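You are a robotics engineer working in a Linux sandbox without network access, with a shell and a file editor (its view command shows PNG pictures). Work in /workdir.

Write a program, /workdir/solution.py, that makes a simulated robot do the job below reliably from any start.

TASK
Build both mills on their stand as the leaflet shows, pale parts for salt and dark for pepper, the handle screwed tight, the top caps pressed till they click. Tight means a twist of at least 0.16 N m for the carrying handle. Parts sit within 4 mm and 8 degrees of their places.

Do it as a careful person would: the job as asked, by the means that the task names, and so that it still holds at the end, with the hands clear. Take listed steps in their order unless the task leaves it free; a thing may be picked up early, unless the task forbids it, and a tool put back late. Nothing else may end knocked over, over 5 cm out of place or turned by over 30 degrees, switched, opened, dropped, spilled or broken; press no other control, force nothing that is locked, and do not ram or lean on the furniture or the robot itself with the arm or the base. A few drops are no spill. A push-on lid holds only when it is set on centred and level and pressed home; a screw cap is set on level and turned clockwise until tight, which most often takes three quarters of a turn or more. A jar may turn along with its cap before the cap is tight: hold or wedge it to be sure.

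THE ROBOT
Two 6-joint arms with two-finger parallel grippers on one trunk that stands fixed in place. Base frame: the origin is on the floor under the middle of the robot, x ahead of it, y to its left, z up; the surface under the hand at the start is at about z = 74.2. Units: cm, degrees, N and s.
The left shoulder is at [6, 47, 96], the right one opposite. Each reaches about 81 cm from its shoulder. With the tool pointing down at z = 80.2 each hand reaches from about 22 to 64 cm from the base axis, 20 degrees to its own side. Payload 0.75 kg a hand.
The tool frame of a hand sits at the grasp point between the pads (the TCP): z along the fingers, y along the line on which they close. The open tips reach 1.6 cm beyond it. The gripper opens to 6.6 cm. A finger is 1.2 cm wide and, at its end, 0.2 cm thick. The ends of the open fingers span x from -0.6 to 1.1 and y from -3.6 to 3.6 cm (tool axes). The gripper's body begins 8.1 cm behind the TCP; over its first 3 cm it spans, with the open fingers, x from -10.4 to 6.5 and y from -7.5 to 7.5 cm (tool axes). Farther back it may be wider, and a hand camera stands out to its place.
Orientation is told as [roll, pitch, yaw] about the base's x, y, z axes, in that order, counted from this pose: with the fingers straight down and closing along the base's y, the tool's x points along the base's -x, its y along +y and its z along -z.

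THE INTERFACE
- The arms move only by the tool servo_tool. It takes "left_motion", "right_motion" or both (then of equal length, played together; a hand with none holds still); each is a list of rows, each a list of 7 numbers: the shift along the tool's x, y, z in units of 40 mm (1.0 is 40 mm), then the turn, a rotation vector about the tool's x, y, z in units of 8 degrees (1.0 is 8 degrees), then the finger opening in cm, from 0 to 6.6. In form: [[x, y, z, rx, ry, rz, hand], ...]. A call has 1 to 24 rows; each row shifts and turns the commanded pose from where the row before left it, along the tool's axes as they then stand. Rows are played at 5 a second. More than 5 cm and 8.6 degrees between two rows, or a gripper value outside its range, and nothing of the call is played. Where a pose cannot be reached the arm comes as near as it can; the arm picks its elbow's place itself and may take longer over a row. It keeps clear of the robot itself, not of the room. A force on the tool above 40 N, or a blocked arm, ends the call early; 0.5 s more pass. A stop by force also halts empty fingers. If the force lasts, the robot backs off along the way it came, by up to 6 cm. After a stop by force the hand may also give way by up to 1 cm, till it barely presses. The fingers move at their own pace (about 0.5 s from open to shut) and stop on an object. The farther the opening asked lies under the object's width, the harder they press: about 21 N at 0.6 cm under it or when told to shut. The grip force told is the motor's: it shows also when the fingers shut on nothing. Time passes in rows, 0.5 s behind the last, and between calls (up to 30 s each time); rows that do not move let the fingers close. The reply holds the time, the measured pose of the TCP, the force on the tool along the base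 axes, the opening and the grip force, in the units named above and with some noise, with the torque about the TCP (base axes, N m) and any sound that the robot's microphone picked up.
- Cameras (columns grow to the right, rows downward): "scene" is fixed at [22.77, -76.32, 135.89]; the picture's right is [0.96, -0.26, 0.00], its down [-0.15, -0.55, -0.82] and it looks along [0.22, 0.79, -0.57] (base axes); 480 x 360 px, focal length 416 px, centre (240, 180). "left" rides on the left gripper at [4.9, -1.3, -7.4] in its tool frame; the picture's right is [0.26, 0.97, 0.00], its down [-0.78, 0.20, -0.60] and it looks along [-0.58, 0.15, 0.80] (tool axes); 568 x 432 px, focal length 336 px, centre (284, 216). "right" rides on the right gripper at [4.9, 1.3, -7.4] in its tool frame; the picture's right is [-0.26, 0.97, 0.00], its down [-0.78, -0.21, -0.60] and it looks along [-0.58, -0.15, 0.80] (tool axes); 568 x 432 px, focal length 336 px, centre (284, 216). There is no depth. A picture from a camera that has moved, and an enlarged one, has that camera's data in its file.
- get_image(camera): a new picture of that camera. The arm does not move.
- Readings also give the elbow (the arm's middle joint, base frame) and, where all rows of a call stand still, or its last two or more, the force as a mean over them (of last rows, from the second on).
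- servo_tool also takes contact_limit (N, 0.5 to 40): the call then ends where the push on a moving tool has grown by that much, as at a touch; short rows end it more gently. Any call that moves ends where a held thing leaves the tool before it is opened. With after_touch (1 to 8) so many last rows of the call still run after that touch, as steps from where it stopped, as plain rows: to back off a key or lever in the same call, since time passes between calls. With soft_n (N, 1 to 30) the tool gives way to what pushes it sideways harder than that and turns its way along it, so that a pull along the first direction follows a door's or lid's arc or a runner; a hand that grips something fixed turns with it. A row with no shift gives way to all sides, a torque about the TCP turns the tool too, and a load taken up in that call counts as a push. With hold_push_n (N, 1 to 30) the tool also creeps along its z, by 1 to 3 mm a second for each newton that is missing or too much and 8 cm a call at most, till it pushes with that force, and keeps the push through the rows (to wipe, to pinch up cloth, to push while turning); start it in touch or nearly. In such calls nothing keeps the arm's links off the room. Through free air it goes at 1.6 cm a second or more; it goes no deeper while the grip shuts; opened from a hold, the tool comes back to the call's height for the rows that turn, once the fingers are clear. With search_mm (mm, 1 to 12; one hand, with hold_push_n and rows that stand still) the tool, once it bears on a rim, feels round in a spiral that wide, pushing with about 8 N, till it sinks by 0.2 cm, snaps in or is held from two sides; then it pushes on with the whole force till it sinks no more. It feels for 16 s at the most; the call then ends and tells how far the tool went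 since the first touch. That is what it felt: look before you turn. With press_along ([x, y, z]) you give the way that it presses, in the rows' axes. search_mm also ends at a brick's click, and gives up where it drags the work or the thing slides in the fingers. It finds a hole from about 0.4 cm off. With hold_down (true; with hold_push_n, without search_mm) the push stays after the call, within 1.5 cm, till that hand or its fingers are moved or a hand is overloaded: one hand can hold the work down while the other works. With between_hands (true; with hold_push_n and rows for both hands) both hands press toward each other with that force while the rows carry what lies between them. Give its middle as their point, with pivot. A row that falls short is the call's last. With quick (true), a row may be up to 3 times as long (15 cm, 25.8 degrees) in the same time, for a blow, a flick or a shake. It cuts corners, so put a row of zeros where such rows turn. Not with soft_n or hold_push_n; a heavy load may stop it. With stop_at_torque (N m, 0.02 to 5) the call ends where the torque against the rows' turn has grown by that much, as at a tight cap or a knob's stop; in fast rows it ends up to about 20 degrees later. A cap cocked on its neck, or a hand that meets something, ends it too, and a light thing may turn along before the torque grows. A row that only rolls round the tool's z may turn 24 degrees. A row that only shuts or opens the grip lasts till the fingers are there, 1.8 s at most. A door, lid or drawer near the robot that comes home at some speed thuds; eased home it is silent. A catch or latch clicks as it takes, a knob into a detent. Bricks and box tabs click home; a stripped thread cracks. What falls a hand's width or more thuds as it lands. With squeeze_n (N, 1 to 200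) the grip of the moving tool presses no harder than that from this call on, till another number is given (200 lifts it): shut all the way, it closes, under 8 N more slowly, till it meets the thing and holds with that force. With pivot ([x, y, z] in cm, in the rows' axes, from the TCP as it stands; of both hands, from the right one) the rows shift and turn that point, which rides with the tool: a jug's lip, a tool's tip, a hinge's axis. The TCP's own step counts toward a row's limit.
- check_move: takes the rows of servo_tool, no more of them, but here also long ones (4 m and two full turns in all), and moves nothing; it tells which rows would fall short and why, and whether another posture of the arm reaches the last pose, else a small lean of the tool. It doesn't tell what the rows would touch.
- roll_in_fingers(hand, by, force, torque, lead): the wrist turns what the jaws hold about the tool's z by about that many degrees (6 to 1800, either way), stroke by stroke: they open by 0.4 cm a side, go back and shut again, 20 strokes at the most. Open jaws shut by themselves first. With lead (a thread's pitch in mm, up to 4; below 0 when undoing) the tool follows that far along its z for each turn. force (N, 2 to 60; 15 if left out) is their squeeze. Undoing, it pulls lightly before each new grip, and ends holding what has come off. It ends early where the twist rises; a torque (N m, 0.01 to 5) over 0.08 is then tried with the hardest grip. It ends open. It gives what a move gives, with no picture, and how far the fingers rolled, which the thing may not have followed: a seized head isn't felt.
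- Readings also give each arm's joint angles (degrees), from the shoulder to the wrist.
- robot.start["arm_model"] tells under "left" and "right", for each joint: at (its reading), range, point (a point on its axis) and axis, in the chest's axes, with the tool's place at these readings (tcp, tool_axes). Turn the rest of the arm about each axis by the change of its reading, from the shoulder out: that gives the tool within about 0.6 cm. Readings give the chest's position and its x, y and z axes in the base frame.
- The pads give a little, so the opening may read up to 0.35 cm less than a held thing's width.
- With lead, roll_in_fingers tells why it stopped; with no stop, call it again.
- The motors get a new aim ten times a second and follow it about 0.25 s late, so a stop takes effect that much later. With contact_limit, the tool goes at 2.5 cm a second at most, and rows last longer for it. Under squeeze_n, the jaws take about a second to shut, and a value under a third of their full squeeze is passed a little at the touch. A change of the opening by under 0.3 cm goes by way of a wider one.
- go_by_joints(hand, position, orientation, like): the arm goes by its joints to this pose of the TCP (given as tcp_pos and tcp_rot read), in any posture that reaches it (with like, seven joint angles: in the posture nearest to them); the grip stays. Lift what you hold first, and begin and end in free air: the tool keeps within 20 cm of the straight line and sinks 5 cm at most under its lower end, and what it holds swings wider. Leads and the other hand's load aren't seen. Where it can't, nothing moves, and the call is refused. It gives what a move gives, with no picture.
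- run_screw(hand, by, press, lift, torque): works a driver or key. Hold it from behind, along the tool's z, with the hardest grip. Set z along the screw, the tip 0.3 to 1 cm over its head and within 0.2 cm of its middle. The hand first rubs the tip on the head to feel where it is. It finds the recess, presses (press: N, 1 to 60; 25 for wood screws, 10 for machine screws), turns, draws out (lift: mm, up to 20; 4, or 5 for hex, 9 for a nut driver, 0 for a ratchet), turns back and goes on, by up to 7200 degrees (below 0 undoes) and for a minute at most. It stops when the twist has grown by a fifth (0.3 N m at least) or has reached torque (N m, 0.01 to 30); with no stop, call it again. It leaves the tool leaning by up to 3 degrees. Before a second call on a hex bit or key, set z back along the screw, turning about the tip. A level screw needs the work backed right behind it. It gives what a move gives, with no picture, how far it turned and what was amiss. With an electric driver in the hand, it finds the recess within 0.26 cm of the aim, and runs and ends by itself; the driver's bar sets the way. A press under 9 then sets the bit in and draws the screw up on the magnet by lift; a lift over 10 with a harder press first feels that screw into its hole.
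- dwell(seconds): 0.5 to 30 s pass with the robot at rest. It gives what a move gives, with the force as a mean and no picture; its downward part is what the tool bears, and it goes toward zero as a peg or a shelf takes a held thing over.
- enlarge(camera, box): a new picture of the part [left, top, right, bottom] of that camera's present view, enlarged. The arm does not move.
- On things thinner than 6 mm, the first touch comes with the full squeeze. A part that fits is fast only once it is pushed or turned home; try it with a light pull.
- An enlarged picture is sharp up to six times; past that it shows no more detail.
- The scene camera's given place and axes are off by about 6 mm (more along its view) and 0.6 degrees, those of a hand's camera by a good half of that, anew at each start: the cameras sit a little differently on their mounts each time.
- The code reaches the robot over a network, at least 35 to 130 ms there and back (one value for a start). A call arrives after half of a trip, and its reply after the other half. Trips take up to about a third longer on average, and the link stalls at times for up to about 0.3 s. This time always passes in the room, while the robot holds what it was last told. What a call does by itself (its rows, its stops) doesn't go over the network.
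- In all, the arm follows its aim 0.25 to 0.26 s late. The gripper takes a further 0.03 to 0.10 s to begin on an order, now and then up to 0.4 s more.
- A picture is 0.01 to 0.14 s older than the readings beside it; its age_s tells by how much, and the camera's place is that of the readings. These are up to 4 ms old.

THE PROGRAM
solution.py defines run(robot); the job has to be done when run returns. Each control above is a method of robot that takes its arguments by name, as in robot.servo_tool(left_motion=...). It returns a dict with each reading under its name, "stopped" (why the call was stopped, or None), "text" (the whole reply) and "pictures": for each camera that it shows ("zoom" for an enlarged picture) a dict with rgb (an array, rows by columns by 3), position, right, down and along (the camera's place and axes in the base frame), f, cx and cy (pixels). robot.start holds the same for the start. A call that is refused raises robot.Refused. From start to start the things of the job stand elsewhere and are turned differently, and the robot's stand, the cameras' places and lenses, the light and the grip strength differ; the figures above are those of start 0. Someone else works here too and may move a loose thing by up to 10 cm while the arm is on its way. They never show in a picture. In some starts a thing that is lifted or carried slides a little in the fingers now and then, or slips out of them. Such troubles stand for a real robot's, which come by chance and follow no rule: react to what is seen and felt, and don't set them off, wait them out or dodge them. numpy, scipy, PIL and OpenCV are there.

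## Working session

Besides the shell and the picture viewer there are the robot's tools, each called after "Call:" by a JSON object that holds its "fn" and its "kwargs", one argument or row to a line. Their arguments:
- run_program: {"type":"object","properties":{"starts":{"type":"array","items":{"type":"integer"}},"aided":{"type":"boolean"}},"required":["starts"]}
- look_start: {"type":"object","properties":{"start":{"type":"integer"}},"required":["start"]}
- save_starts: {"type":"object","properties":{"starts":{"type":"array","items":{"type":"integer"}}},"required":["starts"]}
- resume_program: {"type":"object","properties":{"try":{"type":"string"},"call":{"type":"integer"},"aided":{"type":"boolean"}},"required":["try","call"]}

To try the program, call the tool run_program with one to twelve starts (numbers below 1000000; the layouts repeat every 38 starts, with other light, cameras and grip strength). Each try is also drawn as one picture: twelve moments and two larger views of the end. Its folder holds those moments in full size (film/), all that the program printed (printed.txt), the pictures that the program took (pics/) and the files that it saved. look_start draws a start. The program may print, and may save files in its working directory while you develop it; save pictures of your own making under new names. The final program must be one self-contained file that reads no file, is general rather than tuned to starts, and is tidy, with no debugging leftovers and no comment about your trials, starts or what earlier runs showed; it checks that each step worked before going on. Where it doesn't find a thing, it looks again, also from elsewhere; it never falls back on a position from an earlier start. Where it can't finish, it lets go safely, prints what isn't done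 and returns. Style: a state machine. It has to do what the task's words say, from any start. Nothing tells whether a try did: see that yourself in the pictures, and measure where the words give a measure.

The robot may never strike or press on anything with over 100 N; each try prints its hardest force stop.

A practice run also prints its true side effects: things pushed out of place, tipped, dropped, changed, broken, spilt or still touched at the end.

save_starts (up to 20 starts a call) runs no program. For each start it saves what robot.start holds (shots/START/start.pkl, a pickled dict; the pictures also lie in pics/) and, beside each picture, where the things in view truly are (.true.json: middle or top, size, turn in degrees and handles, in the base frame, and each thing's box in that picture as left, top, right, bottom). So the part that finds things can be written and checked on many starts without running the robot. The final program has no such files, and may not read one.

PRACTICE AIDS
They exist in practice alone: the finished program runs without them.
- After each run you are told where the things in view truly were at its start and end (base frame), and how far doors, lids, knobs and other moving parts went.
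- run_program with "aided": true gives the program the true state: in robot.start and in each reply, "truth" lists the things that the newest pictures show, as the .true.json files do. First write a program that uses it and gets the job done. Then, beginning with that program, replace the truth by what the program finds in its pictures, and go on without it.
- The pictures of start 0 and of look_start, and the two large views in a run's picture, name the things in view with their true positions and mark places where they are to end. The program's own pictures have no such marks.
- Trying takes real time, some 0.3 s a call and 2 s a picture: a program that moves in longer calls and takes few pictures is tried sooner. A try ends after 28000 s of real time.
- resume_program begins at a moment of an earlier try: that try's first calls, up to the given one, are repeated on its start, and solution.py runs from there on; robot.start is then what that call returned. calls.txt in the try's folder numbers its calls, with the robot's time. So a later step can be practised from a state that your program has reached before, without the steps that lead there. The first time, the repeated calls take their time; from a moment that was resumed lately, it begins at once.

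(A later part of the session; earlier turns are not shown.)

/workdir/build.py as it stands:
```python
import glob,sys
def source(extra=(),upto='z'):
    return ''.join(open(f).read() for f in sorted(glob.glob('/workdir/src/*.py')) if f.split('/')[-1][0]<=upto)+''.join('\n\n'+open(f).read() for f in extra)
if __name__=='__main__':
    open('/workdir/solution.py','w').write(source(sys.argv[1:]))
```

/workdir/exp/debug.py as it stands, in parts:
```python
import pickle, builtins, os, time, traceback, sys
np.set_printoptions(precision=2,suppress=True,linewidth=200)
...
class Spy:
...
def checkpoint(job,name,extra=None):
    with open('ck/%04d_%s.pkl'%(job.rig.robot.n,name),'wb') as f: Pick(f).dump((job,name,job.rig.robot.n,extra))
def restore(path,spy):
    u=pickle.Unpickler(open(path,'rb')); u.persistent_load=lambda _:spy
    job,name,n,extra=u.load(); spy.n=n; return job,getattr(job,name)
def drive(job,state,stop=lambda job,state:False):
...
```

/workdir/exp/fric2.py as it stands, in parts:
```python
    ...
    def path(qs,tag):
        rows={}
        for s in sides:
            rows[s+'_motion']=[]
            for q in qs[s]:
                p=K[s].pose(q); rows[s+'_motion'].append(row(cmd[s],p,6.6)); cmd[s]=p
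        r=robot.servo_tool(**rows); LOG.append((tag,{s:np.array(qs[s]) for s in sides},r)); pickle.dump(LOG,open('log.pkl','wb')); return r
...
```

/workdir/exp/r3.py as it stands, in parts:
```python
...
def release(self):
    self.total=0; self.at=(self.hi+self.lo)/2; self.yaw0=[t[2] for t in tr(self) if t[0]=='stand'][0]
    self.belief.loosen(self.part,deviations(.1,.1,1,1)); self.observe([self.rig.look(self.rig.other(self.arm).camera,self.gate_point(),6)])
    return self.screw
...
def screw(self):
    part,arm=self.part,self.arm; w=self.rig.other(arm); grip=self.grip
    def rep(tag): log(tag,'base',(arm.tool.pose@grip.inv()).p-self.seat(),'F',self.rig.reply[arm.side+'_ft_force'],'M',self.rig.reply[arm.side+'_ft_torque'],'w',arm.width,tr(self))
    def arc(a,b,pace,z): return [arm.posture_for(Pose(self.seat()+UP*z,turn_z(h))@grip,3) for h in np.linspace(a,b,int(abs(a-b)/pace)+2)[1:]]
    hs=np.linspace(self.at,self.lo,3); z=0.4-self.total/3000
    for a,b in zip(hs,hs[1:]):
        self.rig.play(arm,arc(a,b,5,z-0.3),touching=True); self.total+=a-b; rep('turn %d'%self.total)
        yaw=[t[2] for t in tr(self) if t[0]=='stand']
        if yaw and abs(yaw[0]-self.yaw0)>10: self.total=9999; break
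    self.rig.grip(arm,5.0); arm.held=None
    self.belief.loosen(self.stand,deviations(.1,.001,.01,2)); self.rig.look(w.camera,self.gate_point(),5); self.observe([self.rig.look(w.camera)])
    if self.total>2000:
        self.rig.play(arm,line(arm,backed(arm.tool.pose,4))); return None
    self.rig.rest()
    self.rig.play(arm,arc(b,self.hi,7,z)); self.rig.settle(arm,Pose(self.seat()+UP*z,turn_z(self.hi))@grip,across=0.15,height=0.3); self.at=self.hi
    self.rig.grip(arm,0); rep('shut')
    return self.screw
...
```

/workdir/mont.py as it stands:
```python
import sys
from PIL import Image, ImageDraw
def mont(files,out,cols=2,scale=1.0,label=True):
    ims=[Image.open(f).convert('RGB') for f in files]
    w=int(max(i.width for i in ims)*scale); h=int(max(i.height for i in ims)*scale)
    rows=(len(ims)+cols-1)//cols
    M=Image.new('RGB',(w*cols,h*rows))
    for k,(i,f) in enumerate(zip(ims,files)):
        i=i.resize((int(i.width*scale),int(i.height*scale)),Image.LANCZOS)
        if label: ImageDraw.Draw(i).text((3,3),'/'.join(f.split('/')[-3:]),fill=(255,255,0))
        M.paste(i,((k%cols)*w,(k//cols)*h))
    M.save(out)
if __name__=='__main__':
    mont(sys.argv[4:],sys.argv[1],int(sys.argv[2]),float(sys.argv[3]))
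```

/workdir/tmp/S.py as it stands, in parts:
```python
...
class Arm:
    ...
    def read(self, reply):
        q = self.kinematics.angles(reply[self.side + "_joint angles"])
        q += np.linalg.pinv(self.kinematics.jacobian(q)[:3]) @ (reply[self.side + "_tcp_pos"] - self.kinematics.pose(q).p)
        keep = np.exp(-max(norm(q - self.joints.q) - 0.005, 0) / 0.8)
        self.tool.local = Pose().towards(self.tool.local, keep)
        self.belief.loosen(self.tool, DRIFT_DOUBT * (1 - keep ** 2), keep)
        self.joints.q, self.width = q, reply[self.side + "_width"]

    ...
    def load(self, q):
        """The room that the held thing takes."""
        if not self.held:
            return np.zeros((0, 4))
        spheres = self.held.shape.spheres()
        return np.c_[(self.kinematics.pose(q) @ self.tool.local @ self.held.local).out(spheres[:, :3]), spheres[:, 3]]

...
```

Call:
{"fn": "run_program", "kwargs": {
  "starts": [3,6,9,12],
  "aided": true
}}

```text
start 3: the program ran to its end; ended at 84 s after 56 calls; force stops 0; side effects: ml handle is still touched; picture: runs/017_start3/film.png
truly, at the start (base frame, cm): mill stand middle [49.2, -5.5, 76.1], turned -90.0 degrees; mill foot middle [50.9, -22.7, 75.0], turned -30.0 degrees; salt spindle middle [60.2, 0.3, 81.5], turned -94.0 degrees; mill spring middle [38.2, -9.7, 75.1], turned 27.0 degrees; grinding ring middle [33.3, 10.1, 75.6], turned -131.0 degrees; mill barrel middle [61.0, 9.9, 77.6], turned -146.0 degrees; guide collar middle [42.4, 15.2, 75.0], turned 105.0 degrees; salt head middle [52.0, 11.8, 75.7], turned -143.0 degrees; mill foot middle [38.1, -1.8, 75.0], turned 117.0 degrees; pepper spindle middle [59.8, -5.7, 81.5], turned -94.0 degrees; mill spring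 middle [65.3, -10.5, 75.1], turned -23.0 degrees; grinding ring middle [30.6, -24.7, 75.6], turned 94.0 degrees; mill barrel middle [60.0, -23.0, 77.6], turned -90.0 degrees; guide collar middle [41.6, -25.0, 75.0], turned -97.0 degrees; pepper head middle [34.0, -15.7, 75.7], turned 171.0 degrees; carrying handle middle [40.0, 7.2, 82.4], turned 83.0 degrees
truly, at the end (base frame, cm): mill stand middle [49.3, -5.5, 76.3], turned -90.0 degrees; mill foot middle [50.9, -22.7, 75.0], turned -30.0 degrees; salt spindle middle [60.2, 0.3, 81.5], turned -94.0 degrees; mill spring middle [38.2, -9.7, 75.1], turned 27.0 degrees; grinding ring middle [33.3, 10.1, 75.6], turned -131.0 degrees; mill barrel middle [61.0, 9.9, 77.6], turned -146.0 degrees; guide collar middle [42.4, 15.2, 75.0], turned 105.0 degrees; salt head middle [52.0, 11.8, 75.7], turned -143.0 degrees; mill foot middle [38.1, -1.8, 75.0], turned 117.0 degrees; pepper spindle middle [59.8, -5.7, 81.5], turned -94.0 degrees; mill spring middle [65.3, -10.5, 75.1], turned -23.0 degrees; grinding ring middle [30.6, -24.7, 75.6], turned 94.0 degrees; mill barrel middle [60.0, -23.0, 77.6], turned -90.0 degrees; guide collar middle [41.6, -25.0, 75.0], turned -97.0 degrees; pepper head middle [34.0, -15.7, 75.7], turned 171.0 degrees; carrying handle middle [50.3, -5.5, 85.4], turned 69.0 degrees
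                                                                  ~~~~~~~~~~~~~~~^^
  File "solution.py", line 1196, in gate_point
    return self.axis_point(self.below(self.gates[0].kind), self.gates[0].height)
                                      ~~~~~~~~~~^^^
IndexError: list index out of range

start 6: the program ran to its end; ended at 95 s after 64 calls; force stops 0; side effects: ml handle is still touched; picture: runs/017_start6/film.png
truly, at the start (base frame, cm): mill stand middle [44.0, 1.7, 76.1], turned -89.0 degrees; mill foot middle [31.4, 5.1, 75.0], turned -137.0 degrees; salt spindle middle [56.5, 5.5, 81.5], turned -90.0 degrees; mill spring middle [32.7, 15.5, 75.1], turned -61.0 degrees; grinding ring middle [30.3, 23.6, 75.5], turned -138.0 degrees; mill barrel middle [54.0, 22.0, 77.6], turned -150.0 degrees; guide collar middle [38.3, 19.0, 75.0], turned -169.0 degrees; salt head middle [45.8, 17.7, 75.7], turned -85.0 degrees; mill foot middle [27.3, -3.1, 75.0], turned -88.0 degrees; pepper spindle middle [56.5, -0.5, 81.5], turned -90.0 degrees; mill spring middle [29.1, -11.5, 75.1], turned -58.0 degrees; grinding ring middle [28.5, -19.5, 75.6], turned -87.0 degrees; mill barrel middle [53.7, -15.7, 77.6], turned 87.0 degrees; guide collar middle [37.4, -18.7, 75.0], turned 162.0 degrees; pepper head middle [46.2, -16.6, 75.7], turned -91.0 degrees; carrying handle middle [34.6, -11.9, 82.4], turned -16.0 degrees
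truly, at the end (base frame, cm): mill stand middle [44.2, 1.7, 76.2], turned -90.0 degrees; mill foot middle [31.4, 5.1, 75.0], turned -137.0 degrees; salt spindle middle [56.5, 5.5, 81.5], turned -90.0 degrees; mill spring middle [32.7, 15.5, 75.1], turned -61.0 degrees; grinding ring middle [30.3, 23.6, 75.5], turned -138.0 degrees; mill barrel middle [54.0, 22.0, 77.6], turned -150.0 degrees; guide collar middle [38.3, 19.0, 75.0], turned -169.0 degrees; salt head middle [45.8, 17.7, 75.7], turned -85.0 degrees; mill foot middle [27.3, -3.1, 75.0], turned -88.0 degrees; pepper spindle middle [56.5, -0.5, 81.5], turned -90.0 degrees; mill spring middle [29.1, -11.5, 75.1], turned -58.0 degrees; grinding ring middle [28.5, -19.5, 75.6], turned -87.0 degrees; mill barrel middle [53.7, -15.7, 77.6], turned 87.0 degrees; guide collar middle [37.4, -18.7, 75.0], turned 162.0 degrees; pepper head middle [46.2, -16.6, 75.7], turned -91.0 degrees; carrying handle middle [45.1, 1.7, 85.3], turned 1.0 degrees
                                                                  ~~~~~~~~~~~~~~~^^
  File "solution.py", line 1196, in gate_point
    return self.axis_point(self.below(self.gates[0].kind), self.gates[0].height)
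                                      ~~~~~~~~~~^^^
IndexError: list index out of range

start 9: the program ran to its end; ended at 107 s after 84 calls; force stops 0; side effects: ml handle is still touched; picture: runs/017_start9/film.png
truly, at the start (base frame, cm): mill stand middle [50.5, 4.8, 76.1], turned -94.0 degrees; mill foot middle [32.9, 9.2, 75.0], turned 72.0 degrees; salt spindle middle [63.0, 10.4, 81.5], turned -92.0 degrees; mill spring middle [35.0, 15.6, 75.1], turned -67.0 degrees; grinding ring middle [34.8, 20.6, 75.6], turned -83.0 degrees; mill barrel middle [63.9, 19.6, 77.6], turned 13.0 degrees; guide collar middle [43.5, 26.9, 74.9], turned -74.0 degrees; salt head middle [55.3, 23.2, 75.7], turned -90.0 degrees; mill foot middle [34.3, -8.4, 75.0], turned -96.0 degrees; pepper spindle middle [62.8, 4.4, 81.5], turned -92.0 degrees; mill spring middle [34.8, -2.7, 75.1], turned 154.0 degrees; grinding ring middle [34.2, -16.1, 75.6], turned -94.0 degrees; mill barrel middle [65.8, -11.7, 77.6], turned 16.0 degrees; guide collar middle [41.7, -14.8, 75.0], turned -100.0 degrees; pepper head middle [53.4, -12.2, 75.7], turned -71.0 degrees; carrying handle middle [62.5, -1.6, 83.0], turned -92.0 degrees
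truly, at the end (base frame, cm): mill stand middle [50.5, 4.8, 76.1], turned -94.0 degrees; salt spindle middle [62.9, 10.2, 81.5], turned -94.0 degrees; mill spring middle [35.0, 15.6, 75.1], turned -67.0 degrees; grinding ring middle [34.8, 20.6, 75.6], turned -83.0 degrees; mill barrel middle [63.9, 19.6, 77.6], turned 13.0 degrees; guide collar middle [43.5, 26.9, 74.9], turned -74.0 degrees; salt head middle [55.3, 23.2, 75.7], turned -90.0 degrees; mill foot middle [34.3, -8.4, 75.0], turned -96.0 degrees; pepper spindle middle [62.5, 4.2, 81.5], turned -94.0 degrees; mill spring middle [34.8, -2.7, 75.1], turned 154.0 degrees; grinding ring middle [34.2, -16.1, 75.6], turned -94.0 degrees; mill barrel middle [65.8, -11.7, 77.6], turned 16.0 degrees; guide collar middle [41.7, -14.8, 75.0], turned -100.0 degrees; pepper head middle [53.4, -12.2, 75.7], turned -71.0 degrees; carrying handle middle [51.4, 5.1, 86.4], turned -100.0 degrees; top cap middle [28.1, -22.8, 75.0], turned 130.0 degrees
g; r=_thread(self); log('   THREAD',p0,'->',self.part.pose.p-g,r.__name__,tr(self)); return r
                                                  ~~~~~~~^^^^^^
  File "solution.py", line 1235, in thread
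    raise Trouble(f"the {part.kind} does not go on")
<run_path>.Trouble: the handle does not go on

start 12: the program ran to its end; ended at 78 s after 53 calls; force stops 0; side effects: ml handle is still touched; picture: runs/017_start12/film.png
truly, at the start (base frame, cm): mill stand middle [48.2, -5.4, 76.1], turned -90.0 degrees; mill foot middle [32.7, -1.4, 75.0], turned -87.0 degrees; salt spindle middle [65.7, -0.2, 81.5], turned -91.0 degrees; mill spring middle [39.8, -4.3, 75.1], turned 145.0 degrees; grinding ring middle [32.0, 14.4, 75.6], turned -86.0 degrees; mill barrel middle [59.9, 11.6, 77.6], turned 82.0 degrees; guide collar middle [40.4, 13.5, 75.0], turned -83.0 degrees; salt head middle [51.4, 11.0, 75.7], turned -84.0 degrees; mill foot middle [35.5, -14.8, 75.0], turned -146.0 degrees; pepper spindle middle [65.7, -6.2, 81.5], turned -91.0 degrees; mill spring middle [39.3, 0.4, 75.1], turned -6.0 degrees; grinding ring middle [32.5, -25.7, 75.6], turned -74.0 degrees; mill barrel middle [62.9, -20.2, 77.6], turned 168.0 degrees; guide collar middle [43.6, -21.9, 75.0], turned -94.0 degrees; pepper head middle [53.5, -21.9, 75.7], turned -76.0 degrees; carrying handle middle [56.7, -3.7, 82.4], turned -171.0 degrees
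truly, at the end (base frame, cm): mill stand middle [48.2, -5.4, 76.2], turned -90.0 degrees; mill foot middle [32.7, -1.4, 75.0], turned -87.0 degrees; salt spindle middle [65.7, -0.2, 81.5], turned -91.0 degrees; mill spring middle [39.8, -4.3, 75.1], turned 145.0 degrees; grinding ring middle [32.0, 14.4, 75.6], turned -86.0 degrees; mill barrel middle [59.9, 11.6, 77.6], turned 82.0 degrees; guide collar middle [40.4, 13.5, 75.0], turned -83.0 degrees; salt head middle [51.4, 11.0, 75.7], turned -84.0 degrees; mill foot middle [35.5, -14.8, 75.0], turned -146.0 degrees; pepper spindle middle [65.7, -6.2, 81.5], turned -91.0 degrees; mill spring middle [39.3, 0.4, 75.1], turned -6.0 degrees; grinding ring middle [32.5, -25.7, 75.6], turned -74.0 degrees; mill barrel middle [62.9, -20.2, 77.6], turned 168.0 degrees; guide collar middle [43.6, -21.9, 75.0], turned -94.0 degrees; pepper head middle [53.5, -21.9, 75.7], turned -76.0 degrees; carrying handle middle [49.0, -5.4, 85.3], turned -167.0 degrees
                                                                  ~~~~~~~~~~~~~~~^^
  File "solution.py", line 1196, in gate_point
    return self.axis_point(self.below(self.gates[0].kind), self.gates[0].height)
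                                      ~~~~~~~~~~^^^
IndexError: list index out of range
```

```bash
cd /workdir && for s in 3 6 9 12; do echo == $s; grep -E "plan|sweep|THREAD|see|settle|!!" runs/017_start$s/out.txt | cut -c1-230; done
```

```text
== 3
   plan right handle [39.95  7.27 74.19] lean 30 heading 58
   see 38 handle:0.76(83) moved [-0.01 -0.   -0.02] tilt 0.1 true [40.0, 7.2, 82.4] tilt 0 err [-0.08  0.08  0.02]
   see 40 handle:0.68(99) moved [ 0.   -0.02 -0.  ] tilt 0.2 true [40.0, 7.2, 82.4] tilt 0 err [-0.07  0.06  0.02]
   settle 42 +1 [-0.07  0.19  0.15] -> [ 0.07  0.07 -0.01] [ 0.21 -0.21  0.18] True
sweep -11.69953178754627 98.30046821245372
   see 50 handle:0.64(86)/0.77(188) stand:0.82(11)/0.70(290) moved [-0.07  0.17 -0.01] tilt 0.3 true [49.9, -5.5, 87.1] tilt 1 err [-0.08 -0.04  0.05]
   settle 51 +3 [-0.21  0.05  0.15] -> [0.06 0.05 0.09] [ 0.22 -0.06 -0.11] True
   THREAD [0.06 0.05 0.59] -> [ 0.   -0.04 -1.05] lower [('stand', [49.3, -5.5, 76.2], -90.0, 0), ('handle', [50.1, -5.5, 85.3], 68.0, 0)]
== 6
   plan left handle [ 34.59 -11.93  74.2 ] lean 30 heading -64
   see 38 handle:0.67(92) moved [ 0.06 -0.04  0.03] tilt 0.2 true [34.6, -11.9, 82.4] tilt 0 err [ 0.05 -0.08  0.08]
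   see 40 handle:0.67(101) moved [-0.04  0.04  0.03] tilt 0.2 true [34.6, -11.9, 82.4] tilt 0 err [ 0.02 -0.05  0.11]
   settle 42 +0 [-0.01  0.01  0.11] -> [-0.01  0.01  0.11] [-0.17 -0.12 -0.09] True
sweep -104.42500352054964 5.5749964794503555
   see 49 handle:0.72(82)/0.72(183) stand:0.83(12)/0.23(254) moved [-0.29  0.39  0.03] tilt 1.2 true [44.8, 1.8, 87.4] tilt 0 err [-0.07  0.13  0.19]
   settle 50 +2 [-0.31  0.45  0.66] -> [ 0.03  0.04 -0.06] [ 0.39  0.16 -0.14] True
   see 54 handle:0.73(82)/0.67(193) stand:0.85(12)/0.23(247) moved [0.02 0.03 0.02] tilt 0.4 true [45.0, 1.5, 86.7] tilt 1 err [-0.04  0.17  0.17]
   settle 55 +0 [ 0.04  0.09 -0.11] -> [ 0.04  0.09 -0.11] [ 0.41  0.19 -0.14] True
   THREAD [0.04 0.09 0.39] -> [ 0.7  -0.69  0.13] align [('stand', [44.0, 1.7, 76.1], -89.0, 0), ('handle', [45.2, 1.3, 86.4], -1.0, 1)]
   see 59 handle:0.60(84)/0.29(193) stand:0.86(16)/0.23(237) moved [-0.07  0.06  0.04] tilt 1.2 true [44.6, 1.8, 86.7] tilt 2 err [ 0.06 -0.03  0.18]
   settle 60 +2 [-0.36  0.11  0.13] -> [0.06 0.03 0.06] [ 0.29  0.04 -0.16] True
   THREAD [0.06 0.03 0.56] -> [-0.03 -0.2  -0.68] lower [('stand', [44.0, 1.7, 76.1], -89.0, 0), ('handle', [44.8, 1.6, 85.5], 0.0, 1)]
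== 9
   plan right handle [62.52 -1.59 74.83] lean 55 heading 59
   see 38 handle:0.80(84) moved [-0.12 -0.2  -0.02] tilt 0.2 true [62.5, -1.6, 83.0] tilt 0 err [-0.11 -0.22  0.05]
   see 40 handle:0.73(104) moved [-0.03 -0.02 -0.01] tilt 0.1 true [62.5, -1.6, 83.0] tilt 0 err [-0.13 -0.24  0.04]
   settle 42 +2 [ 0.07  0.14 -0.02] -> [-0.03 -0.07 -0.06] [-0.32  0.09  0.76] True
sweep 3.7945034760408447 93.79450347604084
   see 51 handle:0.76(85)/0.73(201) stand:0.00(0)/0.64(255) moved [0.05 0.19 0.07] tilt 2.0 true [51.1, 5.1, 88.1] tilt 1 err [-0.02 -0.25 -0.01]
   settle 52 +5 [-0.04  0.4   1.15] -> [0.02 0.09 0.08] [ 0.46 -0.27 -0.9 ] True
   THREAD [0.02 0.09 0.58] -> [0.   0.64 0.01] align [('stand', [50.5, 4.8, 76.1], -94.0, 0), ('handle', [51.2, 5.2, 86.4], -101.0, 1)]
   see 61 handle:0.72(85)/0.69(210) stand:0.00(0)/0.65(208) moved [-0.1  -0.16  0.02] tilt 1.0 true [51.3, 4.7, 86.5] tilt 2 err [-0.04 -0.26  0.03]
   settle 62 +5 [-0.13 -0.28 -0.16] -> [-0.08  0.02 -0.03] [-0.06  0.2  -0.37] True
   THREAD [-0.08  0.02  0.47] -> [ 0.43  0.45 -0.  ] align [('stand', [50.5, 4.8, 76.1], -94.0, 0), ('handle', [51.5, 5.1, 86.4], -101.0, 1)]
   see 71 handle:0.73(84)/0.72(209) stand:0.00(0)/0.69(209) moved [-0.18 -0.12  0.  ] tilt 1.2 true [51.4, 4.7, 86.7] tilt 2 err [-0.09 -0.19  0.05]
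   settle 72 +1 [-0.14 -0.17 -0.05] -> [-0.09  0.03  0.08] [-0.23  0.47  0.19] True
   THREAD [-0.09  0.03  0.58] -> [ 0.22  0.24 -0.11] align [('stand', [50.5, 4.8, 76.1], -94.0, 0), ('handle', [51.4, 5.0, 86.3], -100.0, 2)]
   see 77 handle:0.74(85)/0.74(208) stand:0.00(0)/0.68(227) moved [-0.04 -0.08  0.05] tilt 0.3 true [51.2, 5.0, 87.2] tilt 1 err [-0.05 -0.21  0.05]
   settle 78 +5 [-0.2   0.18  0.49] -> [-0.24  0.27  0.  ] [ 0.28  0.41 -0.2 ] False
    g=self.gate_point(); p0=self.part.pose.p-g; r=_thread(self); log('   THREAD',p0,'->',self.part.pose.p-g,r.__name__,tr(self)); return r
== 12
   plan right handle [56.76 -3.66 74.21] lean 35 heading 40
   see 38 handle:0.74(86) moved [0.06 0.02 0.01] tilt 0.2 true [56.7, -3.7, 82.4] tilt 0 err [0.11 0.09 0.07]
   see 40 handle:0.71(100) moved [-0.04 -0.03  0.01] tilt 0.3 true [56.7, -3.7, 82.4] tilt 0 err [0.07 0.08 0.08]
   settle 42 +0 [-0.02  0.03 -0.03] -> [-0.02  0.03 -0.03] [0.23 0.03 0.1 ] True
sweep -10.97603868575775 99.02396131424226
   see 49 handle:0.65(76)/0.77(185) stand:0.00(0)/0.71(311) moved [ 0.01 -0.01 -0.02] tilt 0.3 true [48.9, -5.5, 87.4] tilt 0 err [0.04 0.1  0.11]
   settle 50 +1 [-0.08  0.02  0.55] -> [-0.04  0.02  0.03] [ 0.23 -0.14  0.22] True
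   THREAD [-0.04  0.02  0.53] -> [-0.03  0.04 -1.02] lower [('stand', [48.2, -5.4, 76.1], -90.0, 0), ('handle', [48.9, -5.4, 85.3], -167.0, 0)]
```

```bash
cd /workdir && python3 mont.py tmp/m.png 2 1 runs/017_start6/ov/0049_0.jpg runs/017_start6/ov/0049_1.jpg runs/017_start9/ov/0061_0.jpg runs/017_start9/ov/0061_1.jpg; grep "play" runs/017_start9/out.txt | tail -32 | cut -c1-200
```

```text
      play 37 r 19 err [-0.13  0.02 -0.01] [-0.01 -0.05 -0.   -0.11  0.44  0.28] F [-13.1, -6.4, 2.1] M [-0.11, 0.17, 0.24] w 5.17 0.1
      play 39 r 5 err [ 0.16 -0.18  0.1 ] [-0.18 -0.07 -0.02 -0.05 -0.04 -0.5 ] F [-14.7, -9.4, 1.6] M [0.03, -0.04, -0.05] w 5.17 0.1
      play 42 r 4 err [ 0.06  0.15 -0.01] [ 0.16  0.36 -0.77 -1.03  0.14  1.09] F [-17.4, -9.3, 1.6] M [-0.01, -0.24, -0.13] w 5.17 0.1
      play 43 r 2 err [0.08 0.05 0.2 ] [-0.16  0.11 -0.3   1.12  0.21 -1.07] F [12.1, 9.2, -2.5] M [-0.02, -0.17, -0.13] w 5.17 0.0
      play 44 r 2 err [-0.04 -0.07 -0.06] [-0.   -0.12  0.21 -0.3   0.02  0.07] F [14.3, 8.2, -3.1] M [0.09, -0.07, -0.13] w 5.17 0.0
      play 46 r 4 err [-0.12 -0.1  -1.42] [ 0.1   1.02 -0.1  -1.32  0.35  1.29] F [-0.7, -0.8, -6.6] M [0.14, -0.13, -0.14] w 2.87 32.2
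      play 47 r 9 err [ 0.11 -0.19  0.32] [-0.19 -0.42  0.27  0.08 -0.11 -0.2 ] F [13.8, 15.9, -3.0] M [-0.16, 0.17, 0.0] w 2.87 32.2
      play 48 r 4 err [-0.09  0.1   0.82] [ 0.29 -0.69 -0.01 -2.12 -0.01  2.3 ] F [2.3, 1.8, 3.0] M [0.01, 0.08, -0.01] w 2.87 32.1
      play 49 l 15 err [-0.17 -0.07 -0.21] [-0.1   0.23  0.02 -0.2   0.2   0.16] F [-8.8, 6.2, 1.9] M [0.01, 0.21, -0.11] w 6.59 0.1
      play 53 r 2 err [0.01 0.01 0.09] [ 0.17 -0.03 -0.14 -1.97  0.21  1.09] F [-2.7, -4.2, 1.8] M [0.24, -0.1, 0.02] w 2.87 32.7
      play 54 r 2 err [ 0.11 -0.   -0.12] [-0.13  0.3  -0.48  0.62  0.48  0.48] F [-11.2, -13.0, -1.7] M [0.12, -0.27, 0.05] w 2.87 32.0
      play 55 r 2 err [-0.03  0.03  0.01] [ 0.08  0.05 -0.23 -0.53  0.38  1.02] F [-9.0, -10.9, -0.1] M [-0.09, 0.02, -0.02] w 2.87 32.2
      play 56 r 2 err [-0.02  0.03  0.09] [ 0.02 -0.09  0.14  0.09 -0.29  0.16] F [-8.4, -11.8, 0.2] M [-0.15, 0.07, -0.01] w 2.87 31.9
      play 57 r 2 err [0.02 0.02 0.08] [ 0.05 -0.04  0.04 -0.56 -0.21  0.84] F [-8.2, -10.8, -0.2] M [0.02, 0.03, -0.01] w 2.87 31.6
      play 58 r 5 err [-0.06  0.28  1.1 ] [ 0.14 -0.7  -0.29  0.67 -0.14  0.09] F [-4.2, -4.3, 7.4] M [-0.35, 0.23, 0.05] w 2.87 32.1
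      play 59 r 3 err [ 0.12 -0.13 -0.89] [-0.11  0.66  0.33 -0.32 -0.6   0.95] F [0.0, 0.9, -8.9] M [0.23, -0.19, 0.02] w 2.86 32.0
      play 63 r 2 err [-0.06  0.11  0.19] [ 0.04 -0.02 -0.36  0.49  0.44 -0.19] F [-0.1, 0.1, -4.9] M [-0.19, 0.18, -0.01] w 2.86 31.5
      play 64 r 2 err [0.01 0.1  0.12] [ 0.14 -0.06  0.2  -0.87 -0.73  0.94] F [2.9, 4.8, 2.3] M [-0.27, 0.15, 0.03] w 2.86 32.5
      play 65 r 2 err [-0.1   0.01 -0.09] [ 0.06  0.01 -0.01  0.03  0.28 -0.27] F [1.9, 0.6, -2.4] M [0.19, -0.11, -0.01] w 2.86 31.5
      play 66 r 2 err [-0.05  0.   -0.04] [ 0.04 -0.    0.03 -0.13  0.08  0.43] F [5.2, 7.1, -1.5] M [-0.29, 0.13, 0.03] w 2.86 32.1
      play 67 r 2 err [-0.04  0.02 -0.03] [ 0.03  0.03 -0.04 -0.01  0.11  0.19] F [-1.0, -1.1, -4.2] M [0.11, -0.14, 0.02] w 2.86 31.5
      play 68 r 4 err [0.23 0.19 1.09] [ 0.09 -0.46 -0.68 -1.54 -0.09  1.91] F [2.6, 4.6, 8.0] M [-0.31, 0.28, 0.05] w 2.87 32.2
      play 69 r 3 err [ 0.16 -0.15 -0.65] [-0.3   0.49  0.28  1.38 -0.52 -0.95] F [2.4, 3.0, -7.9] M [0.26, -0.17, 0.0] w 2.87 32.1
      play 73 r 2 err [-0.04  0.01  0.07] [-0.01 -0.08 -0.05  0.42  0.22 -0.3 ] F [12.5, 13.6, -2.6] M [-0.31, 0.13, 0.05] w 2.87 31.7
      play 74 r 5 err [0.1  0.19 0.99] [ 0.12 -0.41 -0.99 -1.25  0.95  1.15] F [1.5, 2.9, 5.7] M [-0.37, 0.31, -0.05] w 2.87 31.7
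      play 75 r 3 err [-0.13  0.15 -0.2 ] [ 0.09  0.22  0.    0.9  -0.18 -0.86] F [3.0, 3.7, -7.3] M [0.16, -0.25, 0.04] w 2.87 31.6
      play 79 r 2 err [0.05 0.06 0.5 ] [-0.02 -0.28 -0.27  0.26  0.16 -0.28] F [-4.8, -4.0, 0.9] M [0.11, -0.19, 0.01] w 2.87 31.7
      play 80 r 2 err [0.07 0.01 0.21] [-0.04 -0.09 -0.13  0.02 -0.    0.06] F [2.2, 2.4, 3.7] M [-0.28, 0.17, 0.04] w 2.87 32.0
      play 81 r 2 err [-0.06 -0.17 -0.35] [ 0.05  0.04  0.25 -1.25  0.34  1.23] F [-7.2, -9.9, -0.3] M [0.26, -0.1, -0.04] w 2.87 32.0
      play 82 r 2 err [-0.06  0.11 -0.07] [ 0.14  0.14 -0.14 -0.52  0.03  0.65] F [-2.4, -2.5, -7.1] M [0.1, -0.19, 0.03] w 2.87 32.6
      play 83 r 2 err [-0.15  0.15  0.01] [ 0.1   0.02  0.01  1.03 -0.08 -0.56] F [2.0, 4.9, -6.4] M [0.18, -0.26, 0.04] w 2.87 32.2
      play 84 r 5 err [-0.    0.19  1.15] [ 0.09 -0.8  -0.21  0.26 -0.1   0.19] F [1.9, 3.1, 7.0] M [-0.22, 0.37, 0.04] w 2.87 32.0
```

View /workdir/tmp/m.png

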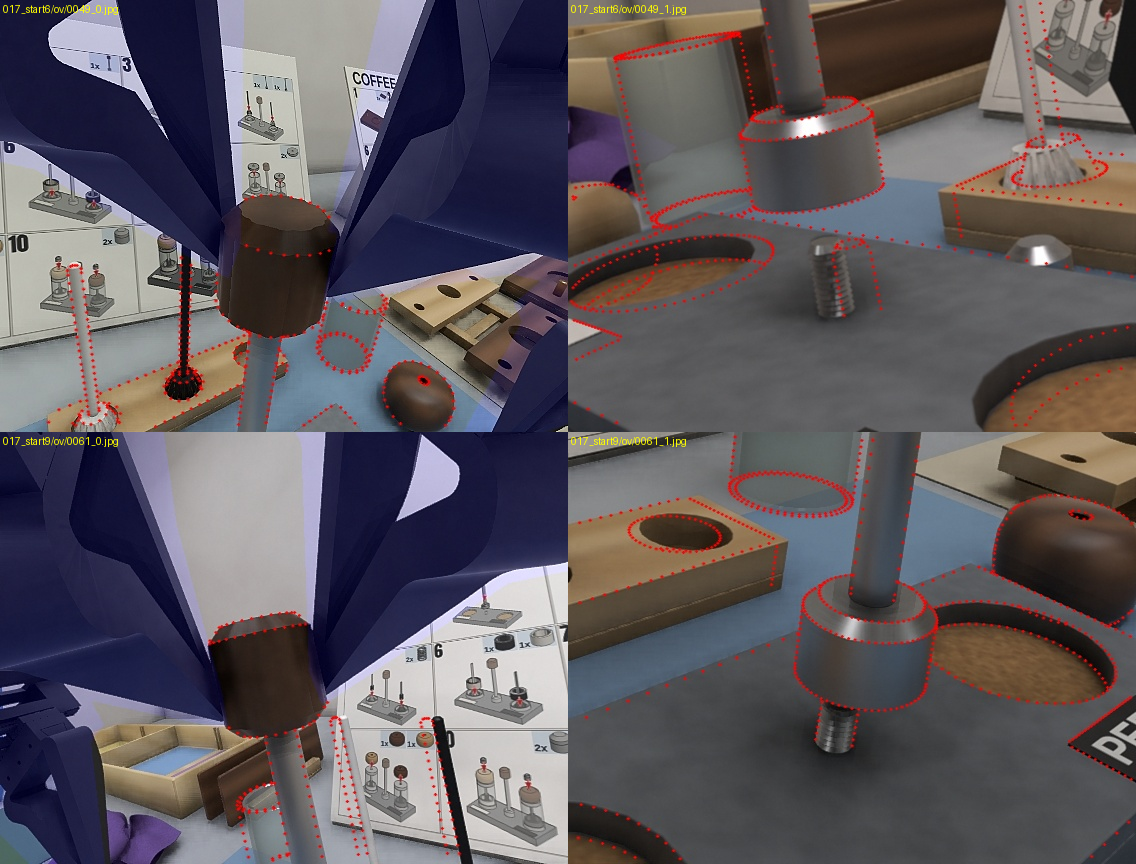

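```bash
cd /workdir && ls runs/017_start3/ck runs/017_start12/ck | tr '\n' ' '; tail -3 runs/017_start3/calls.txt | cut -c1-200; sed -i 's/self.gate_point(),6)/self.axis_point(self.stand,4),6)/; s/self.gate_point(),5)/self.axis_point(self.stand,4),5)/' exp/r3.py
cat > exp/res.py <<'E'
def run(robot):
    job,state=restore(CK,Spy(robot))
    drive(job,state)
E
echo "CK='/workdir/runs/017_start3/ck/0056_release.pkl'" > exp/ck.py
python3 build.py exp/debug.py exp/aided.py exp/r3.py exp/res.py exp/ck.py
```

```text
runs/017_start12/ck: 0000_survey.pkl 0036_approach.pkl 0036_choose.pkl 0040_grasp.pkl 0044_carry.pkl 0045_align.pkl 0051_thread.pkl 0052_lower.pkl 0053_release.pkl  runs/017_start3/ck: 0000_survey.pkl 0036_approach.pkl 0036_choose.pkl 0040_grasp.pkl 0045_carry.pkl 0046_align.pkl 0054_thread.pkl 0055_lower.pkl 0056_release.pkl 54 81.1 s servo_tool
55 82.7 s servo_tool
56 83.8 s servo_tool
```

Call:
{"fn": "resume_program", "kwargs": {
  "try": "017_start3",
  "call": 56,
  "aided": true
}}

```text
start 3: the program ran to its end; ended at 84 s after 0 calls; force stops 0; side effects: ml handle is still touched; picture: runs/018_start3/film.png
truly, at the start (base frame, cm): mill stand middle [49.2, -5.5, 76.1], turned -90.0 degrees; mill foot middle [50.9, -22.7, 75.0], turned -30.0 degrees; salt spindle middle [60.2, 0.3, 81.5], turned -94.0 degrees; mill spring middle [38.2, -9.7, 75.1], turned 27.0 degrees; grinding ring middle [33.3, 10.1, 75.6], turned -131.0 degrees; mill barrel middle [61.0, 9.9, 77.6], turned -146.0 degrees; guide collar middle [42.4, 15.2, 75.0], turned 105.0 degrees; salt head middle [52.0, 11.8, 75.7], turned -143.0 degrees; mill foot middle [38.1, -1.8, 75.0], turned 117.0 degrees; pepper spindle middle [59.8, -5.7, 81.5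], turned -94.0 degrees; mill spring middle [65.3, -10.5, 75.1], turned -23.0 degrees; grinding ring middle [30.6, -24.7, 75.6], turned 94.0 degrees; mill barrel middle [60.0, -23.0, 77.6], turned -90.0 degrees; guide collar middle [41.6, -25.0, 75.0], turned -97.0 degrees; pepper head middle [34.0, -15.7, 75.7], turned 171.0 degrees; carrying handle middle [40.0, 7.2, 82.4], turned 83.0 degrees
truly, at the end (base frame, cm): mill stand middle [49.3, -5.5, 76.3], turned -90.0 degrees; mill foot middle [50.9, -22.7, 75.0], turned -30.0 degrees; salt spindle middle [60.2, 0.3, 81.5], turned -94.0 degrees; mill spring middle [38.2, -9.7, 75.1], turned 27.0 degrees; grinding ring middle [33.3, 10.1, 75.6], turned -131.0 degrees; mill barrel middle [61.0, 9.9, 77.6], turned -146.0 degrees; guide collar middle [42.4, 15.2, 75.0], turned 105.0 degrees; salt head middle [52.0, 11.8, 75.7], turned -143.0 degrees; mill foot middle [38.1, -1.8, 75.0], turned 117.0 degrees; pepper spindle middle [59.8, -5.7, 81.5], turned -94.0 degrees; mill spring middle [65.3, -10.5, 75.1], turned -23.0 degrees; grinding ring middle [30.6, -24.7, 75.6], turned 94.0 degrees; mill barrel middle [60.0, -23.0, 77.6], turned -90.0 degrees; guide collar middle [41.6, -25.0, 75.0], turned -97.0 degrees; pepper head middle [34.0, -15.7, 75.7], turned 171.0 degrees; carrying handle middle [50.3, -5.5, 85.4], turned 69.0 degrees
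                                                                      ~~~~~~~~~~~~~^^^^^^^^^^^^^^^^^^^^^^^^^^^^^^^^^^^^^^^^^^^^^^^^^^^^^^^^^^^^^^^^^
  File "solution.py", line 861, in look
    whole = self.robot.start["pictures"][name]
            ~~~~~~~~~~~~~~~~~~~~~~~~~~~~^^^^^^
KeyError: 'left'
```

```bash
cd /workdir && python3 - <<'E'
p='exp/debug.py'; s=open(p).read()
s=s.replace("job,name,n,extra=u.load(); spy.n=n;","job,name,n,extra=u.load(); spy.n=n; spy.start=job.start0;")
s=s.replace("    with open('ck/%04d_%s.pkl'","    with open('ck/%04d_%s.pkl'")
s=s.replace("spy.start=job.start0;","spy.start=pickle.load(open(glob.glob(os.path.dirname(path)+'/../raw.pkl')[0],'rb'))[0];").replace("import pickle, builtins","import glob, pickle, builtins")
open(p,'w').write(s)
E
python3 build.py exp/debug.py exp/aided.py exp/r3.py exp/res.py exp/ck.py
```

```text
(no output)
```

Call:
{"fn": "resume_program", "kwargs": {
  "try": "017_start3",
  "call": 56,
  "aided": true
}}

```text
start 3: the program ran to its end; ended at 303 s after 138 calls; force stops 0; side effects: none; picture: runs/019_start3/film.png
truly, at the start (base frame, cm): mill stand middle [49.2, -5.5, 76.1], turned -90.0 degrees; mill foot middle [50.9, -22.7, 75.0], turned -30.0 degrees; salt spindle middle [60.2, 0.3, 81.5], turned -94.0 degrees; mill spring middle [38.2, -9.7, 75.1], turned 27.0 degrees; grinding ring middle [33.3, 10.1, 75.6], turned -131.0 degrees; mill barrel middle [61.0, 9.9, 77.6], turned -146.0 degrees; guide collar middle [42.4, 15.2, 75.0], turned 105.0 degrees; salt head middle [52.0, 11.8, 75.7], turned -143.0 degrees; mill foot middle [38.1, -1.8, 75.0], turned 117.0 degrees; pepper spindle middle [59.8, -5.7, 81.5], turned -94.0 degrees; mill spring middle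 [65.3, -10.5, 75.1], turned -23.0 degrees; grinding ring middle [30.6, -24.7, 75.6], turned 94.0 degrees; mill barrel middle [60.0, -23.0, 77.6], turned -90.0 degrees; guide collar middle [41.6, -25.0, 75.0], turned -97.0 degrees; pepper head middle [34.0, -15.7, 75.7], turned 171.0 degrees; carrying handle middle [40.0, 7.2, 82.4], turned 83.0 degrees
truly, at the end (base frame, cm): mill stand middle [49.4, -6.3, 76.1], turned -105.0 degrees; mill foot middle [50.9, -22.7, 75.0], turned -30.0 degrees; salt spindle middle [60.2, 0.3, 81.5], turned -94.0 degrees; mill spring middle [38.2, -9.7, 75.1], turned 27.0 degrees; grinding ring middle [33.3, 10.1, 75.6], turned -131.0 degrees; mill barrel middle [61.0, 9.9, 77.6], turned -146.0 degrees; guide collar middle [42.4, 15.2, 75.0], turned 105.0 degrees; salt head middle [52.0, 11.8, 75.7], turned -143.0 degrees; mill foot middle [38.1, -1.8, 75.0], turned 117.0 degrees; pepper spindle middle [59.8, -5.7, 81.5], turned -94.0 degrees; mill spring middle [65.3, -10.5, 75.1], turned -23.0 degrees; grinding ring middle [30.6, -24.7, 75.6], turned 94.0 degrees; mill barrel middle [60.0, -23.0, 77.6], turned -90.0 degrees; guide collar middle [41.6, -25.0, 75.0], turned -97.0 degrees; pepper head middle [34.0, -15.7, 75.7], turned 171.0 degrees; carrying handle middle [50.1, -6.5, 84.8], turned 53.0 degrees
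```

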